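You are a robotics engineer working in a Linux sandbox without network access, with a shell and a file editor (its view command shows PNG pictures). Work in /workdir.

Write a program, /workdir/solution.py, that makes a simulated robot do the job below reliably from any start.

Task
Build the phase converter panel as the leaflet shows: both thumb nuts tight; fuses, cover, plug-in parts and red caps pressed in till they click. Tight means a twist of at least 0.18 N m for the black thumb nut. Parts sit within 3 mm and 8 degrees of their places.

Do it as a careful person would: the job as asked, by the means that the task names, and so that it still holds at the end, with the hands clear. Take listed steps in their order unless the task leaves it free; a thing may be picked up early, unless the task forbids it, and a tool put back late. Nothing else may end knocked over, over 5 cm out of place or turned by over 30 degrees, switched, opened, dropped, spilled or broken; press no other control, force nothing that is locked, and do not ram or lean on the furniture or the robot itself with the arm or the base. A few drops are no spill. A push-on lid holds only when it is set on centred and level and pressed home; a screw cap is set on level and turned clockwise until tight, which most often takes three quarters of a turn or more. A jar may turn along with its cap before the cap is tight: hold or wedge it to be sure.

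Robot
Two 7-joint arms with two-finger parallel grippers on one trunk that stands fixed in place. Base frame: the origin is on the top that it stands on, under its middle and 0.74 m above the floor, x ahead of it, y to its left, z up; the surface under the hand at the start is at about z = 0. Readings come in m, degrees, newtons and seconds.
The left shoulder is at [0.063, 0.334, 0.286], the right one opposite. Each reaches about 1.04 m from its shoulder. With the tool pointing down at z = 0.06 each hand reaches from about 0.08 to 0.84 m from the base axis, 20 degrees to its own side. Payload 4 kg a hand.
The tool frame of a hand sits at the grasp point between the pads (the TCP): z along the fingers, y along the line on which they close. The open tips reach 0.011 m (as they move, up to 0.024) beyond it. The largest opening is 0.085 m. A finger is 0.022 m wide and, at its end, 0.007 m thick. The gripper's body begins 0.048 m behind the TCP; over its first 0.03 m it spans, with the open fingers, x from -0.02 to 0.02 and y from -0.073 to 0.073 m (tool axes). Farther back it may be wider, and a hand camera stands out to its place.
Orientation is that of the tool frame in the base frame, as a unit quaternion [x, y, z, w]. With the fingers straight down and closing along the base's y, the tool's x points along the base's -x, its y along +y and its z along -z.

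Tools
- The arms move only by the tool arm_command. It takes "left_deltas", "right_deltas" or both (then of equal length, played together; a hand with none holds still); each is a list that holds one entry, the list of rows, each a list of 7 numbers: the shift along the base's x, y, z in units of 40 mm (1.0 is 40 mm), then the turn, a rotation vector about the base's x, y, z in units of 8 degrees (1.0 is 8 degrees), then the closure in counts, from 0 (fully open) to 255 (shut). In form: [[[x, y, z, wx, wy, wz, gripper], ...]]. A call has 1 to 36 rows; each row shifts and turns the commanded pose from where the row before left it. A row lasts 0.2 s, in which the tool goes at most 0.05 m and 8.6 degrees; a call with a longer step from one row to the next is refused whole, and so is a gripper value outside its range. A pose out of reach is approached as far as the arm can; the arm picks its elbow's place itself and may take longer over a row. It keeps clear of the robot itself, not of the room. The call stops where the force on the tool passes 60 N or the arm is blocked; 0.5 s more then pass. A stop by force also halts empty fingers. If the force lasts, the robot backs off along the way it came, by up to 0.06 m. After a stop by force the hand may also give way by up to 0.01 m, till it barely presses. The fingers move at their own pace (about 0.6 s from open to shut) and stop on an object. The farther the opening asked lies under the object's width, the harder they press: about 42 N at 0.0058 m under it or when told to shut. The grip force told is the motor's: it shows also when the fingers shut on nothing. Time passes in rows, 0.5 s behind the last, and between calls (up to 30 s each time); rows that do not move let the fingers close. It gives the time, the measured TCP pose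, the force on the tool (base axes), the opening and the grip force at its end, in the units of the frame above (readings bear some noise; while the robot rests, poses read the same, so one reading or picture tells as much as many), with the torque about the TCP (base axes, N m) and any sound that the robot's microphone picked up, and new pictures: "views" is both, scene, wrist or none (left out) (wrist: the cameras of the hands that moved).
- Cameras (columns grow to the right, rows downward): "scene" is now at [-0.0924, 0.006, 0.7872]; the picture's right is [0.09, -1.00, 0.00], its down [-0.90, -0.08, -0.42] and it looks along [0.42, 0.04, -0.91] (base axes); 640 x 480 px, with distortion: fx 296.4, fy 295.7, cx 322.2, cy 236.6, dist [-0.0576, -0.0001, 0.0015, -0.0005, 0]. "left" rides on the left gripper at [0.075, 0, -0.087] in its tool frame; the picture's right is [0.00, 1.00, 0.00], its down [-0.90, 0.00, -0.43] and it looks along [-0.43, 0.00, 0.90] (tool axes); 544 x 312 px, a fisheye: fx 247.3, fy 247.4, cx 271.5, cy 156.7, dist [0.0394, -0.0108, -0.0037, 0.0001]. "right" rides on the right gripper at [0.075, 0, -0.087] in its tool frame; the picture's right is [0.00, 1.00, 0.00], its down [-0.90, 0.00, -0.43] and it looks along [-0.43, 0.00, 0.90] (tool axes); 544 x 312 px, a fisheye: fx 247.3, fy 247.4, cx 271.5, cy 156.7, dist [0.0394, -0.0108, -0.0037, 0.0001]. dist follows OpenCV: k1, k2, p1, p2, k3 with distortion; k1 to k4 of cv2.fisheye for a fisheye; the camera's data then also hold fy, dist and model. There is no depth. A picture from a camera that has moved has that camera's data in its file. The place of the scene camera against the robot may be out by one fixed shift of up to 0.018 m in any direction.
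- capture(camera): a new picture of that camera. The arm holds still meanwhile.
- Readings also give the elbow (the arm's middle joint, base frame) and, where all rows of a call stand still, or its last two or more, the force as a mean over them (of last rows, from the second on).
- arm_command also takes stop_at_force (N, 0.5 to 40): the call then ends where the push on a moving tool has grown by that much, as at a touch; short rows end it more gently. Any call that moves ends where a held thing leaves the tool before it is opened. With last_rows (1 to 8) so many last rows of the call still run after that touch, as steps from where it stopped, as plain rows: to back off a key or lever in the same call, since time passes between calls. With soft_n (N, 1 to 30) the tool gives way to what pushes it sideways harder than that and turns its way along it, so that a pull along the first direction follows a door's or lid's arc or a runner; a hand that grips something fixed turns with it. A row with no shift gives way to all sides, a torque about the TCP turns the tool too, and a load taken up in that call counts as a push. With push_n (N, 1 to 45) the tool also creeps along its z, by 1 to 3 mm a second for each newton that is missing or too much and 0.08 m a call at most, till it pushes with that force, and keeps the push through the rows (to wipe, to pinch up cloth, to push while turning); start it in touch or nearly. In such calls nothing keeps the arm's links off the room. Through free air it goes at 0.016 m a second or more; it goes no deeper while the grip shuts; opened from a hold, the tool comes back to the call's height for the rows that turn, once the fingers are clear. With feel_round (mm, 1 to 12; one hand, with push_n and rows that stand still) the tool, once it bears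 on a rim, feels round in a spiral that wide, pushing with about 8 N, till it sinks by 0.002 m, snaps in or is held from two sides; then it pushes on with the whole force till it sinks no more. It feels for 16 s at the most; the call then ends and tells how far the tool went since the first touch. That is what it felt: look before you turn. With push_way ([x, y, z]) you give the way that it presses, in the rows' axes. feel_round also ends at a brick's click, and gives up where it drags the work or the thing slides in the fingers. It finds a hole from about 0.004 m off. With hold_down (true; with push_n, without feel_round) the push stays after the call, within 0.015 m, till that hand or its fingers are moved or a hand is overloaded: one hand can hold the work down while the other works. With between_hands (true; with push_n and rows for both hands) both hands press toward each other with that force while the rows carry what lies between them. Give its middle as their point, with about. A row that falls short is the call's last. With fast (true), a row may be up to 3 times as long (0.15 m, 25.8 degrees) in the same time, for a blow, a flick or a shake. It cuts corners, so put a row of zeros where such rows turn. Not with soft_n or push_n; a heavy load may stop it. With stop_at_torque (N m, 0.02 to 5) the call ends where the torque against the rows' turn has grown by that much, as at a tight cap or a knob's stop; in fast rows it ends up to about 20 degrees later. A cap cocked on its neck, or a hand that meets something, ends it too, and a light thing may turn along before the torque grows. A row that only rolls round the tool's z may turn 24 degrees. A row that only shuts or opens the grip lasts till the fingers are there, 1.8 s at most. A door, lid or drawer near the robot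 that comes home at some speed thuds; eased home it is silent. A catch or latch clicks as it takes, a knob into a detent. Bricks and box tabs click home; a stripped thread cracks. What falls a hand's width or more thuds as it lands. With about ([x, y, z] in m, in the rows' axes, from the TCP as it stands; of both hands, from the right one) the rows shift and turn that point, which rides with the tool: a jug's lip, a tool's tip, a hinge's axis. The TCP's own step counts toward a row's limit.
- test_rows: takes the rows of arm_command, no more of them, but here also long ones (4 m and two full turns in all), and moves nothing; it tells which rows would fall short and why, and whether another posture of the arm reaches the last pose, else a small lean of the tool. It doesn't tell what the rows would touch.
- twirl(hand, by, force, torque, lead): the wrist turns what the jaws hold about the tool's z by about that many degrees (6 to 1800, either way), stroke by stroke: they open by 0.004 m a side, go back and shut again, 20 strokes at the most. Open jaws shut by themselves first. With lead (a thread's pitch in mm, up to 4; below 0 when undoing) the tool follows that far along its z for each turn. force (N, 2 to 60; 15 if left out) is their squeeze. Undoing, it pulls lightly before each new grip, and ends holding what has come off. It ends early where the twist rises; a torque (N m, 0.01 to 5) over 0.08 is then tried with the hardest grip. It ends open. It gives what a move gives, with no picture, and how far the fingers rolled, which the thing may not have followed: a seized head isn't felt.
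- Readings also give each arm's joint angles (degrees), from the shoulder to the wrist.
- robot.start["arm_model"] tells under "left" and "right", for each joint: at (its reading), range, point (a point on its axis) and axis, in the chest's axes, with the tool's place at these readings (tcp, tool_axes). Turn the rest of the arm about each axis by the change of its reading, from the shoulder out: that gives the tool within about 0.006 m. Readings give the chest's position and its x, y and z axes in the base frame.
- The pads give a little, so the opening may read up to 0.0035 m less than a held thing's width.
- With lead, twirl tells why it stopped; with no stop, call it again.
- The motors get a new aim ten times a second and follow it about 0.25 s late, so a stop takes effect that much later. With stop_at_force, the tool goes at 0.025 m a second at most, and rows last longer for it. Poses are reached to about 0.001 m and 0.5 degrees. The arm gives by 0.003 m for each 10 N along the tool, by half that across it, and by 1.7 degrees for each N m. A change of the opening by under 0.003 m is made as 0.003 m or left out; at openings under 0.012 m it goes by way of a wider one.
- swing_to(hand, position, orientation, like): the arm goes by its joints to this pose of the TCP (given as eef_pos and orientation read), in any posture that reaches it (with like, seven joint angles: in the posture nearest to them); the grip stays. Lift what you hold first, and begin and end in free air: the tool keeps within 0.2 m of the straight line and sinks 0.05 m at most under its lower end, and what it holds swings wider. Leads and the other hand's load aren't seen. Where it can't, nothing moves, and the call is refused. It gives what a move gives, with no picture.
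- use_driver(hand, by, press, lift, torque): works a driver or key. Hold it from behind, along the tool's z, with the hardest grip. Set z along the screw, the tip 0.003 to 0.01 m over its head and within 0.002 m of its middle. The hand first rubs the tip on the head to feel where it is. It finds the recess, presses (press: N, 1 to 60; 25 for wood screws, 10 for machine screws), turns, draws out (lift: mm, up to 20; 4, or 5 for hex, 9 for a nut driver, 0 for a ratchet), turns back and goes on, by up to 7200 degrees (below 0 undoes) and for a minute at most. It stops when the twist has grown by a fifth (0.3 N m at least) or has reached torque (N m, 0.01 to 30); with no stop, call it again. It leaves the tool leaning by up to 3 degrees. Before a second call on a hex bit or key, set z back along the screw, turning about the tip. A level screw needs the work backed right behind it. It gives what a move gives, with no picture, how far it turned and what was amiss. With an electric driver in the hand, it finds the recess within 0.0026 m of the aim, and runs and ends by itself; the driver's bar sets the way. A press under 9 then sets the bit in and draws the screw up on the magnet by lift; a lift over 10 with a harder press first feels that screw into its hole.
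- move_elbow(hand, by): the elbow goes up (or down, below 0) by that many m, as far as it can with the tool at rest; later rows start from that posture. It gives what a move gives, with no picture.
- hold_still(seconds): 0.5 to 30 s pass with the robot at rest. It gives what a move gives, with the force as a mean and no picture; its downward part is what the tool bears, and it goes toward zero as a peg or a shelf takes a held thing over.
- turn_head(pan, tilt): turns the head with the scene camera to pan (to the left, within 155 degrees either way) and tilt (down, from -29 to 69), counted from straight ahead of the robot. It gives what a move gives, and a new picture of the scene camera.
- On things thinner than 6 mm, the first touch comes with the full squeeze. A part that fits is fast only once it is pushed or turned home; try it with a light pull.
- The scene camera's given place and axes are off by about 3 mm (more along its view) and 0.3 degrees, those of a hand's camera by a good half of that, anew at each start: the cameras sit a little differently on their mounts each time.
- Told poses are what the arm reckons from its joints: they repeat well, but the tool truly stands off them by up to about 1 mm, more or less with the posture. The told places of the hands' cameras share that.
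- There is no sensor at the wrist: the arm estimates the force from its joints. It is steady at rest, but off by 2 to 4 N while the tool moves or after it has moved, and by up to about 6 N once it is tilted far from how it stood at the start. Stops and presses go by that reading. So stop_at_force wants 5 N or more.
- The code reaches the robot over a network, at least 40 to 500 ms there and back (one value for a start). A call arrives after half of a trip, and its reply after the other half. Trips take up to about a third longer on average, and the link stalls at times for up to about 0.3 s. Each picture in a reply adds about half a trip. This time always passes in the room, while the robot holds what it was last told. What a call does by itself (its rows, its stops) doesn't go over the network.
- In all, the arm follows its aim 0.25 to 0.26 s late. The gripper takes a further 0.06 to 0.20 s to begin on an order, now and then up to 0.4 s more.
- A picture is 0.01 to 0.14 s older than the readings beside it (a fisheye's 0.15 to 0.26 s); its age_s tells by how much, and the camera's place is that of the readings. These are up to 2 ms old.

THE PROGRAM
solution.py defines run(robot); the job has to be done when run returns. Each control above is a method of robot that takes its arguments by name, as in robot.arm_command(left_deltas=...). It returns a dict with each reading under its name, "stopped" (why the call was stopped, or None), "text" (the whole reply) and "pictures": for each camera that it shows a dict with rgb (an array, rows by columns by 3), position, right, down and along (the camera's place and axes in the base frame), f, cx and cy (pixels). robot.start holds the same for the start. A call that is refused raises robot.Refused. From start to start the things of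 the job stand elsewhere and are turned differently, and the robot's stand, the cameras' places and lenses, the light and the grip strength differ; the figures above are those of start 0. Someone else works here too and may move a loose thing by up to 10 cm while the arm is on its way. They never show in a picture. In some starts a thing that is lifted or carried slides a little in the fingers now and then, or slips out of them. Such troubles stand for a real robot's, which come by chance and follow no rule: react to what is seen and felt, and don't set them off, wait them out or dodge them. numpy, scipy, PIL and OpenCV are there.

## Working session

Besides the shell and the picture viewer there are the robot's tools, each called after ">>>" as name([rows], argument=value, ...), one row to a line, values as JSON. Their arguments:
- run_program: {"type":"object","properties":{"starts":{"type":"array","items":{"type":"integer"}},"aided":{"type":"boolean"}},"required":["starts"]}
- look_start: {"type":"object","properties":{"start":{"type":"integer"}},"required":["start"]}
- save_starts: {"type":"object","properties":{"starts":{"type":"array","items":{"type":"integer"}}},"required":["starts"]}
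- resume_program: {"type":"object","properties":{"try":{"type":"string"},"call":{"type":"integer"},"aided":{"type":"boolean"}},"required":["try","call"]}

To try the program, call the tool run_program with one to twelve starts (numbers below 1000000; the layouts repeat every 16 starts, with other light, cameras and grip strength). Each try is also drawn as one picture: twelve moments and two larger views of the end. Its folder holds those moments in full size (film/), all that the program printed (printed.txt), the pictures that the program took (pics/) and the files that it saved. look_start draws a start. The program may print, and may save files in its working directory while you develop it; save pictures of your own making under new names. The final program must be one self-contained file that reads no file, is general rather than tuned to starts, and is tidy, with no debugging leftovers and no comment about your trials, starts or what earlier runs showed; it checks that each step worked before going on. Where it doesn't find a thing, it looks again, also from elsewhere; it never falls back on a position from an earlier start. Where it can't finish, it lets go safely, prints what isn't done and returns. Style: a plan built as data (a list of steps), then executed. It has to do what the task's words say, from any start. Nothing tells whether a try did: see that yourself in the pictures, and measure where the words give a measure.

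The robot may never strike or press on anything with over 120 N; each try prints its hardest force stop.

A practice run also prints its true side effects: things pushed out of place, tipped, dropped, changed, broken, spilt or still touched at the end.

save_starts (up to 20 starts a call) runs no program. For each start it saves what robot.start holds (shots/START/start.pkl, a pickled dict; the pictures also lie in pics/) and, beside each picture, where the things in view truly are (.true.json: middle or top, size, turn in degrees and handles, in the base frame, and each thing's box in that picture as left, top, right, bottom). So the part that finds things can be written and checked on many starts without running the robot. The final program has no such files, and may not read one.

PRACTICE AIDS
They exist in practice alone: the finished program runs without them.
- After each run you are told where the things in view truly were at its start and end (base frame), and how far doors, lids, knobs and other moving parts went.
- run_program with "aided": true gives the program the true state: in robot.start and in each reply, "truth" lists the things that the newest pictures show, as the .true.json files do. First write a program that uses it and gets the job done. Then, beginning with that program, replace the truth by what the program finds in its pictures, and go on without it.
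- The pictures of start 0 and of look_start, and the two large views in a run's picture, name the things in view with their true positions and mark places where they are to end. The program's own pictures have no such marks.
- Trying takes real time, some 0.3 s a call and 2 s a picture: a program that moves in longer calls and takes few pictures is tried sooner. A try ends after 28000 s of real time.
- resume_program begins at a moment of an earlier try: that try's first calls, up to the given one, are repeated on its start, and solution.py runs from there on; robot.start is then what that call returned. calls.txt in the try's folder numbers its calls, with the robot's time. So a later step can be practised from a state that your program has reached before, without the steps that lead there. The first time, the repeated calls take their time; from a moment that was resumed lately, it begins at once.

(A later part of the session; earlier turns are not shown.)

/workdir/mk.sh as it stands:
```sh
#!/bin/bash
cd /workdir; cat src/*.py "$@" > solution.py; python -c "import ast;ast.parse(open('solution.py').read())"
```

```bash
cd /workdir; cat src/e_fit.py src/f_kinematics.py src/g_find.py
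```

```text
# ---------------------------------------------------------------------------------------------
# Fitting a body's edges to pictures
# ---------------------------------------------------------------------------------------------

class Edges:
    """The edges of a body that should show in a picture, with the change of colour across each."""

    def __init__(self, picture, body, pose, others=()):
        eye = spot(picture.pose)
        step = max(3 * picture.scale_at(spot(pose)), 1.5 * MM)
        found = [prism.edges(carry(inverse(pose), eye), step) for prism in body]
        shiny = np.repeat([prism.colour == "steel" for prism in body], [len(p) for p, _ in found])
        self.picture = picture
        self.points, self.ways = (np.concatenate(column) for column in zip(*found))
        pixels, across = self.lay(pose)
        keep = np.flatnonzero(picture.shows(pixels, 4))
        pixels, across = pixels[keep], across[keep]
        sight = carry(pose, self.points[keep]) - eye
        rays = [unit(sight), picture.rays(pixels + 1.3 * across), picture.rays(pixels - 1.3 * across)]
        depth, colour, _ = cast([(body, pose), *others, *picture.hands], eye, np.concatenate(rays))
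        _, ahead, behind = np.split(colour, 3)
        contrast = np.nan_to_num(ahead - behind)
        seen = (depth[:len(keep)] > length(sight) - 0.8 * MM) & (length(contrast) > 25)
        keep = keep[seen]
        self.points, self.ways, self.shiny = self.points[keep], self.ways[keep], shiny[keep]
        self.contrast = contrast[seen]

    def lay(self, pose):
        """Each edge point's pixel, and the direction across the edge there."""
        pixels = self.picture.project(carry(pose, self.points))
        along = self.picture.project(carry(pose, self.points + 0.1 * MM * self.ways)) - pixels
        return pixels, unit(along)[:, ::-1] * [1, -1]

    def search(self, pose, reach):
        """Looks across each edge for its change of colour, up to `reach` pixels away."""
        pixels, across = self.lay(pose)
        offsets = np.arange(-reach - 1, reach + 1.01, 0.5)
        line = pixels[:, None] + offsets[:, None] * across[:, None]
        along = (across[:, ::-1] * [1, -1])[:, None]
        profile = sum(sample(self.picture.light, line + k * along) for k in (-1, 0, 1)) / 3
        gain = 128 / GAMMA / np.maximum(profile.mean(axis=(1, 2)), 0.02) ** (1 - 1 / GAMMA)
        slope = (profile[:, 2:] - profile[:, :-2]) * gain[:, None, None]
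        answer = np.einsum("nkc,nc->nk", slope, unit(self.contrast))
        answer[self.shiny] = length(slope[self.shiny])
        before, peak, after = answer[:, :-2], answer[:, 1:-1], answer[:, 2:]
        nearness = 1 - 0.5 * (offsets[2:-2] / reach) ** 2
        merit = np.where((peak >= before) & (peak > after), peak * nearness, 0)
        best = np.arange(len(pixels)), merit.argmax(axis=1)
        bend = np.minimum(before[best] - 2 * peak[best] + after[best], -1e-6)
        offset = offsets[2:-2][best[1]] + np.clip((before[best] - after[best]) / (4 * bend), -0.5, 0.5)
        self.across, self.aim = across, pixels + offset[:, None] * across
        self.weight = np.clip((merit[best] - 4) / 14, 0, 1) * np.where(self.shiny, 0.4, 1)

    def misses(self, pose):
        """How many pixels each edge lies off, and how that changes as the point shifts."""
        points = carry(pose, self.points)
        pixels = self.picture.project(points)
        moved = self.picture.project(points[:, None] + 1e-5 * np.eye(3)) - pixels[:, None]
        rate = np.einsum("nkc,nc->nk", moved, self.across) / 1e-5
        return np.sum((self.aim - pixels) * self.across, axis=1), rate, points


def twist_rates(rate, points, frame):
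    """How the misses change with a twist of the points in the axes of a frame."""
    axes = frame[:3, :3]
    return np.hstack([rate @ axes, np.cross(points - spot(frame), rate) @ axes])


def trust(miss, limit):
    return np.clip(1 - (miss / limit) ** 2, 0, 1) ** 2


def stiffness(play):
    """The weights that hold a twist within its play (three times mm, three times degrees)."""
    return 1 / (np.maximum(play, 1e-3) * np.repeat([MM, np.pi / 180], 3)) ** 2


@dataclass
class Fit:
    pose: np.ndarray
    score: float  # the share of the expected edges that were found in their places
    weight: float  # how many edges were expected

    @property
    def evidence(self):
        return self.weight * (self.score - 0.4)


def normal_equations(view, pose, frame, limit):
    miss, rate, points = view.misses(pose)
    rates = twist_rates(rate, points, frame)
    weighted = rates.T * view.weight * trust(miss, limit)
    return weighted @ rates, weighted @ miss


def fit_pose(pictures, body, pose, play, frame=None, others=(), reaches=(6, 3, 2)):
    """Moves a body within its play (in the axes of a frame) till its edges lie on the pictures'."""
    frame = shift(*spot(pose)) if frame is None else frame
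    hold, twist, now, views = stiffness(play), np.zeros(6), pose, []
    for stage, reach in enumerate(reaches):
        if stage == 0 or reaches[stage - 1] > 3:
            views = [Edges(picture, body, now, others) for picture in pictures]
            views = [view for view in views if len(view.points) > 3]
        if not views:
            return Fit(now, 0.0, 0.0)
        for view in views:
            view.search(now, reach)
        for limit in np.array([2.0, 1.2, 0.8]) * reach:
            normal, pull = map(sum, zip(*(normal_equations(view, now, frame, limit) for view in views)))
            twist = twist + np.linalg.solve(normal + np.diag(hold), pull - hold * twist)
            now = twisted(pose, twist, frame)
    due = np.concatenate([np.minimum(length(view.contrast), 90) * np.where(view.shiny, 0.2, 1)
                          for view in views])
    met = np.concatenate([(view.weight > 0.1) * trust(view.misses(now)[0], 2.0) for view in views])
    return Fit(now, float(due @ met / due.sum()), due.sum() / 90)


def fit_mounts(sightings, pose):
    """The hand cameras' true places, from sightings (side, told camera, fitted pose) of a thing at rest.

    Gives each mount's correction, the thing's pose and by how much the sightings still disagree.
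    """
    def solved(values):
        left, right, moved = values.reshape(3, 6)
        mounts = {"left": twisted(np.eye(4), left, np.eye(4)), "right": twisted(np.eye(4), right, np.eye(4))}
        return mounts, twisted(pose, moved, pose)

    def disagreement(values):
        mounts, thing = solved(values)
        gaps = [inverse(thing) @ told @ mounts[side] @ inverse(told) @ seen for side, told, seen in sightings]
        return np.array([[*spot(gap) / MM, *turn_between(np.eye(4), gap) * 3] for gap in gaps])

    hold = np.sqrt(np.concatenate([stiffness([2, 2, 2, .3, .3, .3])] * 2 + [stiffness([20, 20, 0, 0, 0, 5])]))
    best = least_squares(lambda scaled: np.concatenate([disagreement(scaled / hold).ravel() / 0.3, scaled]),
                         np.zeros(18)).x / hold
    return *solved(best), float(np.abs(disagreement(best)).max())


def paint_misfits(picture, body, poses, others):
    """For each of some poses of a body, about how many pixels show another hue than they should."""
    hidden = picture.silhouette(picture.hands, grow=2) | ~picture.shows(picture.pixels)
    patch = picture.silhouette([(body, pose) for pose in poses], grow=2) & ~hidden
    if not patch.any():
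        return np.zeros(len(poses))
    colours, rays = Colours(picture, ~hidden), picture.rays(picture.pixels[patch])
    full = max(0.35, np.percentile(colours.chroma[patch], 95))

    def hues(red, blue):
        chroma = np.column_stack([red, blue])
        return chroma / np.maximum(length(chroma), full)[:, None]

    seen, due, misfits = hues(colours.red[patch], colours.blue[patch]), np.zeros((*patch.shape, 2), np.float32), []
    for pose in poses:
        red, green, blue = np.log(cast([(body, pose), *others], spot(picture.pose), rays)[1] / COLOURS["bench"]).T
        due[patch] = hues(red - green, blue - green)
        misfits.append(np.sum((cv2.GaussianBlur(due, (0, 0), 1)[patch] - seen) ** 2))
    return np.array(misfits)


# ---------------------------------------------------------------------------------------------
# The arms' geometry.  A posture is seven angles: about z, y, z, y, z, y and z from the shoulder out.
# ---------------------------------------------------------------------------------------------

SIDES = {"left": 1, "right": -1}
OTHER = {"left": "right", "right": "left"}
JOINT_SIGNS = {"left": np.array([-1, 1, 1, 1, 1, 1, 1]), "right": np.array([1, 1, -1, 1, -1, 1, -1])}
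JOINT_LOW = np.array([-175, -126, -175, 2, -175, -117, -175])
JOINT_HIGH = np.array([175, 126, 175, 145, 175, 117, 175])
UPPER_ARM, FOREARM, WRIST = 0.4208, 0.3144, 0.3095
LINK = 0.047  # the links' radius
SWIVELS = np.arange(-75, 76, 15)  # of the elbow about the line from shoulder to wrist; 0 is on top


def shoulder(side):
    return np.array([0.06, 0.33 * SIDES[side], 0.2858])


def postures(side, tool):
    """The postures that reach a pose, one for each swivel, and how far each is from its limits."""
    reach = spot(tool) - WRIST * tool[:3, 2] - shoulder(side)
    far, way = length(reach), unit(reach)
    along = np.clip((UPPER_ARM ** 2 - FOREARM ** 2 + far ** 2) / (2 * far), 0, UPPER_ARM - 1e-6)
    top, swivel = unit(Z - way * way[2]), np.radians(SWIVELS)[:, None]
    out = np.cos(swivel) * top + np.sin(swivel) * np.cross(way, top)
    upper = unit(along * way + np.sqrt(UPPER_ARM ** 2 - along ** 2) * out)
    fore, hinge = unit(reach - UPPER_ARM * upper), np.cross(out, way)
    first = np.arctan2(upper[:, 1], upper[:, 0])
    level = np.column_stack([-np.sin(first), np.cos(first), 0 * first])
    third = np.arctan2(-np.sum(hinge * np.cross(level, upper), axis=1), np.sum(hinge * level, axis=1))
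    rest = np.stack([np.cross(hinge, fore), hinge, fore], axis=1) @ tool[:3, :3] * [-1, -1, 1]
    flip = np.where(rest[:, 0, 2] < 0, -1, 1)
    back = np.abs(third) > np.pi / 2
    angles = wrapped(np.degrees(np.column_stack([
        first + np.pi * back, np.where(back, -1, 1) * np.arccos(upper[:, 2]), third + np.pi * back,
        np.arccos(np.clip(np.sum(upper * fore, axis=1), -1, 1)),
        np.arctan2(flip * rest[:, 1, 2], flip * rest[:, 0, 2]),
        flip * np.arccos(np.clip(rest[:, 2, 2], -1, 1)),
        np.arctan2(flip * rest[:, 2, 1], -flip * rest[:, 2, 0])])))
    leeway = np.minimum(angles - JOINT_LOW, JOINT_HIGH - angles)
    leeway[:, 3] = np.minimum(angles[:, 3] - 14, 2 * (JOINT_HIGH[3] - angles[:, 3]))
    return angles, np.minimum(leeway.min(axis=1), np.abs(angles[:, 5]) - 6)


def arm_at(side, posture):
    """The tool's pose in a posture, and (x, y, z, radius) balls along upper arm, forearm and wrist."""
    upper = Rotation.from_euler("ZYZ", posture[:3], degrees=True).as_matrix()
    fore = upper @ turn(y=posture[3])[:3, :3]
    tool = np.eye(4)
    tool[:3, :3] = fore @ Rotation.from_euler("ZYZ", posture[4:], degrees=True).as_matrix() * [-1, -1, 1]
    elbow = shoulder(side) + UPPER_ARM * upper[:, 2]
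    wrist = elbow + FOREARM * fore[:, 2]
    tool[:3, 3] = wrist + WRIST * tool[:3, 2]
    return tool, [balls(shoulder(side), elbow, LINK, 14), balls(elbow, wrist, LINK, 11),
                  balls(wrist, spot(tool) - 0.17 * tool[:3, 2], LINK, 6)]


def raised(side, posture, height):
    """The nearest posture in which the tool stands higher."""
    goal = shift(z=height) @ arm_at(side, posture)[0]

    def misses(angles):
        tool = arm_at(side, angles)[0]
        return np.concatenate([(spot(tool) - spot(goal)) / MM, turn_between(goal, tool), (angles - posture) / 5])

    bounds = JOINT_LOW + 2, JOINT_HIGH - 2
    return least_squares(misses, np.clip(posture, *bounds), bounds=bounds, max_nfev=12).x


def span(first, second):
    """About how far an arm swings between two postures."""
    return np.max(np.abs(second - first) * [1, 1, 1, 1, 0.6, 0.6, 0.3])


def balls(start, end, radius, count):
    return np.column_stack([np.linspace(start, end, count), np.full(count, radius)])


def hand_balls(tool):
    """Balls that enclose a hand."""
    local = np.array([(0, 0, -150, 60), (50, 25, -150, 50), (50, -25, -150, 50), (-15, 0, -100, 55),
                      (70, 0, -97, 38), (0, 42, -50, 42), (0, -42, -50, 42), (0, 40, -8, 28),
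                      (0, -40, -8, 28), (0, 0, -5, 32)]) * MM
    return np.column_stack([carry(tool, local[:, :3]), local[:, 3]])


def column_balls(side):
    return balls(shoulder(side) * [1, 1, 0], shoulder(side), LINK, 16)


def whole_arm(side, posture):
    tool, links = arm_at(side, posture)
    axle = 0.022 * turn(z=posture[0])[:3, 1]
    housings = [balls(joint - axle, joint + axle, LINK, 2) for joint in (shoulder(side), links[1][0, :3])]
    return np.concatenate([*links, *housings, hand_balls(tool), column_balls(side)])


TRUNK_BALLS = np.concatenate([
    balls([0, 0, 0], [0, 0, 0.02], 0.052, 2), balls([-0.04, 0, 0.075], [0.042, 0, 0.075], 0.04, 5),
    balls([-0.04, 0, 0.105], [0.042, 0, 0.105], 0.04, 5), balls([-0.01, 0, 0.1], [-0.13, 0, 0.8], 0.038, 24),
    balls([-0.13, 0.04, 0.82], [-0.13, -0.04, 0.82], 0.09, 2)])


# ---------------------------------------------------------------------------------------------
# Finding things in a picture
# ---------------------------------------------------------------------------------------------

COMPASS = RING[::2, :2]
YAWS = np.arange(0, 360, 7.5)
HUB_BEND = 0.085  # by which a nut's brightness bends at the edge of its hub, at the least


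def top_view(picture, image, frame, half_x, half_y, step):
    """An image laid onto the plane z = 0 of a frame (rows along its x), and the points of the plane."""
    grid = np.mgrid[-half_x:half_x + step / 2:step, -half_y:half_y + step / 2:step]
    points = carry(frame, np.dstack([*grid, 0 * grid[0]]))
    pixels = picture.project(points)
    return sample(image.astype(np.float32), pixels) * picture.shows(pixels), points


def find_wall(picture, colours, in_view):
    """The frame of the wall's foot: its x points into the wall, which is where wood meets the bench."""
    wood, bench = (cv2.medianBlur(colours.tint(tint).astype(np.uint8), 9) * in_view for tint in ("wood", "bench"))
    votes, points = top_view(picture, wood - 0.15 * bench, shift(0.4), 0.7, 0.9, 0.008)
    border = top_view(picture, grown(wood, 2) & grown(bench, 2), shift(0.4), 0.7, 0.9, 0.008)[0]
    places, best = np.arange(0.3, 1.5, 0.004), (-np.inf, 0, 0)
    for heading in np.arange(-80, 80, 0.5):
        ahead = points @ turn(z=heading)[:3, 0]
        sums, along = (np.histogram(ahead, places - 0.002, weights=image)[0] for image in (votes, border))
        merit = np.cumsum(sums[::-1])[::-1] + 20 * gaussian_filter(along, 1.5)
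        best = max(best, (merit.max(), heading, places[merit.argmax()]))
    return turn(z=best[1]) @ shift(best[2])


def find_leaflet(picture, colours, in_view, wall):
    """The leaflet leans toward the wall; it is found by its bright lower edge."""
    step, frame = 0.004, wall @ shift(-0.2)
    paper = np.clip(colours.level, 0, 0.25) * (colours.chroma < 0.15) * in_view
    paper, points = top_view(picture, paper, frame, 0.16, 0.9, step)
    half = round(0.215 / step)
    edge = np.zeros((17, 2 * half + 17), np.float32)
    edge[:8], edge[9:] = -1, -1
    edge[9:, 8:-8] = 1
    edge[9:11] *= 3
    edge[6:8] *= 3
    answer = cv2.filter2D(paper, -1, edge, borderType=cv2.BORDER_CONSTANT)
    foot = points[np.unravel_index(answer.argmax(), answer.shape)]
    foot = shift(*foot) @ turn(z=bearing(wall[:3, 0]) - 90)
    fits = [fit_pose([picture], LEAFLET, foot @ shift(0, y) @ turn(x=LEAFLET_SLOPE), (15, 15, 0, 0, 0, 3), foot,
                     reaches=(8, 4, 2)) for y in (-0.02, 0, 0.02)]
    return max(fits, key=lambda fit: fit.score)


def chassis_guesses(picture, colours, in_view, assembly):
    """The poses at which the pattern of the chassis, with what is on it, matches the picture best."""
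    step, half = 0.004, 45
    grid = np.mgrid[-half:half + 1, -half:half + 1].reshape(2, -1).T * step
    eye = np.array([0, 0, 3.0])
    _, colour, owner = cast(assembly, eye, unit(np.column_stack([grid, 0 * grid[:, 0]]) - eye))
    shade = np.log(colour.mean(axis=1))
    pattern = np.where(owner >= 0, shade - shade[owner >= 0].mean(), 0).astype(np.float32)
    pattern = pattern.reshape(2 * half + 1, -1)
    seen, points = top_view(picture, np.clip(colours.level, -1.2, 0.2) * in_view,
                            shift(0.3, 0, 0.036), 0.6, 0.85, step)
    guesses = []
    for yaw in range(0, 360, 6):
        turned = cv2.warpAffine(pattern, cv2.getRotationMatrix2D((half, half), yaw, 1), pattern.shape)
        cover = (np.abs(turned) > 0).astype(np.float32)
        total, square = (cv2.filter2D(image, -1, cover) for image in (seen, seen ** 2))
        spread = np.sqrt(np.maximum(square - total ** 2 / cover.sum(), 0) + 0.02 * cover.sum())
        answer = cv2.filter2D(seen, -1, turned - cover * turned.sum() / cover.sum()) / spread
        where = points[np.unravel_index(answer.argmax(), answer.shape)]
        guesses.append((answer.max(), yaw, shift(*where[:2]) @ turn(z=yaw)))
    return [pose for _, _, pose in sorted(guesses, key=lambda guess: -guess[0])[:4]]


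def nut_as_believed(pose, believed):
    """A nut's outline hardly tells which way round it lies, so that is taken over from what was believed."""
    return pose @ NUT_OVER if angle_between(pose[:3, 2], believed[:3, 2]) > 135 else pose


def nut_way_round(picture, pose, fitted):
    """A nut's pose, turned over if it lies flat and its face says so: its top is plain, its underside has a hub."""
    as_it_was = fitted(pose)
    upright = as_it_was if pose[2, 2] > 0 else fitted(pose @ NUT_OVER)
    radii = MM * np.array([[5.5, 6], [7, 7.5], [9, 9.5]])
    rings = carry(upright, radii[..., None, None] * RING + NUT.corners[1, 2] * Z)
    facing = min(upright[2, 2], unit(spot(picture.pose) - spot(pose)) @ upright[:3, 2])
    if facing < 0.5 or not picture.read_at(~picture.silhouette(picture.hands), rings).all():
        return as_it_was
    shade = cv2.GaussianBlur(np.log(picture.rgb.mean(axis=2) + 8), (0, 0), 0.5)
    inner, middle, outer = sample(shade, picture.project(rings)).mean(axis=1)
    bend = np.abs(gaussian_filter(inner - 2 * middle + outer, 1.5, mode="wrap")).mean()
    return fitted(upright @ NUT_OVER) if bend > HUB_BEND * (1 if upright is as_it_was else 0.7) else upright


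class Blob:
    """A patch of one colour, told by how far its shadow on a floor reaches in each direction."""

    def __init__(self, picture, contour, hidden):
        self.picture, self.outline = picture, contour[:, 0].astype(float)
        self.open = hidden[contour[:, 0, 1], contour[:, 0, 0]]
        self.centre = (self.outline.min(axis=0) + self.outline.max(axis=0)) / 2
        self.area = cv2.contourArea(contour) + len(contour) / 2

    def lies_on(self, bench, hidden):
        """The share of its surroundings, where these are in view, that is bare bench."""
        ring = self.outline + 5 * unit(self.outline - self.centre)
        column, row = np.clip(np.round(ring), 0, self.picture.size - 1).astype(int).T
        return (np.sum(bench[row, column] & ~hidden[row, column]) + 1) / (np.sum(~hidden[row, column]) + 2)

    def size(self, height):
        """Its area in square metres, were it so high above the bench."""
        return self.area * self.picture.scale_at(self.picture.on_level(self.centre, height)) ** 2

    def matches(self, kind, floor):
        """(misfit in metres, pose) for each way that a kind of part could lie here, the best first."""
        eye = spot(self.picture.pose)
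        reaches = self.picture.on_level(self.outline, floor)[:, :2] @ COMPASS.T
        reach = reaches.max(axis=0)
        pixel = self.picture.scale_at(self.picture.on_level(self.centre, floor))
        cut = np.any(self.open[:, None] & (reaches > reach - 1.5 * pixel), axis=0)
        if kind.tint == "cream":  # its sides are too like the bench to count on
            cut |= COMPASS @ unit(eye - self.picture.on_level(self.centre, floor))[:2] > 0.15
        weights = np.where(cut, 0.1, 1)
        solve = np.linalg.pinv(COMPASS * weights[:, None]) * weights
        found = []
        for up in kind.ups:
            yaws = YAWS[:1] if kind.round and abs(up[2]) > 0.5 else YAWS
            mark = carry(kind.resting(up, 0, 0, 0, floor), kind.mark_points)
            turns = Rotation.from_euler("z", yaws[:, None], degrees=True).as_matrix()
            flat = (mark @ turns.transpose(0, 2, 1))[..., :2]
            zoom = (eye[2] - floor) / np.maximum(eye[2] - mark[:, 2:], 0.02)
            places = np.tile(self.picture.on_level(self.centre, mark[:, 2].mean())[:2], (len(yaws), 1))
            for _ in range(3):
                shadow = eye[:2] + (flat + places[:, None] - eye[:2]) * zoom
                gaps = reach - (shadow @ COMPASS.T).max(axis=1)
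                places = places + gaps @ solve.T / zoom.mean()
            gaps = gaps - np.clip(gaps @ weights / weights.sum(), -pixel, pixel)[:, None]
            gaps = np.where(cut & (gaps < 0), 0.15 * gaps, gaps)
            misfits = np.sqrt(np.mean(gaps ** 2, axis=1)) / zoom.mean()
            dips = (misfits <= np.roll(misfits, 1)) & (misfits <= np.roll(misfits, -1))
            found += [(misfit, kind.resting(up, *place, yaw, floor))
                      for misfit, place, yaw in zip(misfits[dips], places[dips], yaws[dips])]
        return sorted(found, key=lambda match: match[0])


def blobs(picture, mask, hidden):
    mask = cv2.morphologyEx(mask.astype(np.uint8), cv2.MORPH_OPEN, np.ones((3, 3)))
    contours = cv2.findContours(mask, cv2.RETR_EXTERNAL, cv2.CHAIN_APPROX_NONE)[0]
    near_hidden = grown(hidden, 2)
    return [Blob(picture, contour, near_hidden) for contour in contours]
```

```bash
cd /workdir; ./mk.sh; awk 'length>120' solution.py; python -m pyflakes solution.py 2>&1 | head; grep -n "open(\|truth\|pickle\|_say" solution.py; wc -l solution.py; cp solution.py dev/solution_clean_v1.py
```

```text
python3.13: No module named pyflakes
2655 solution.py
```

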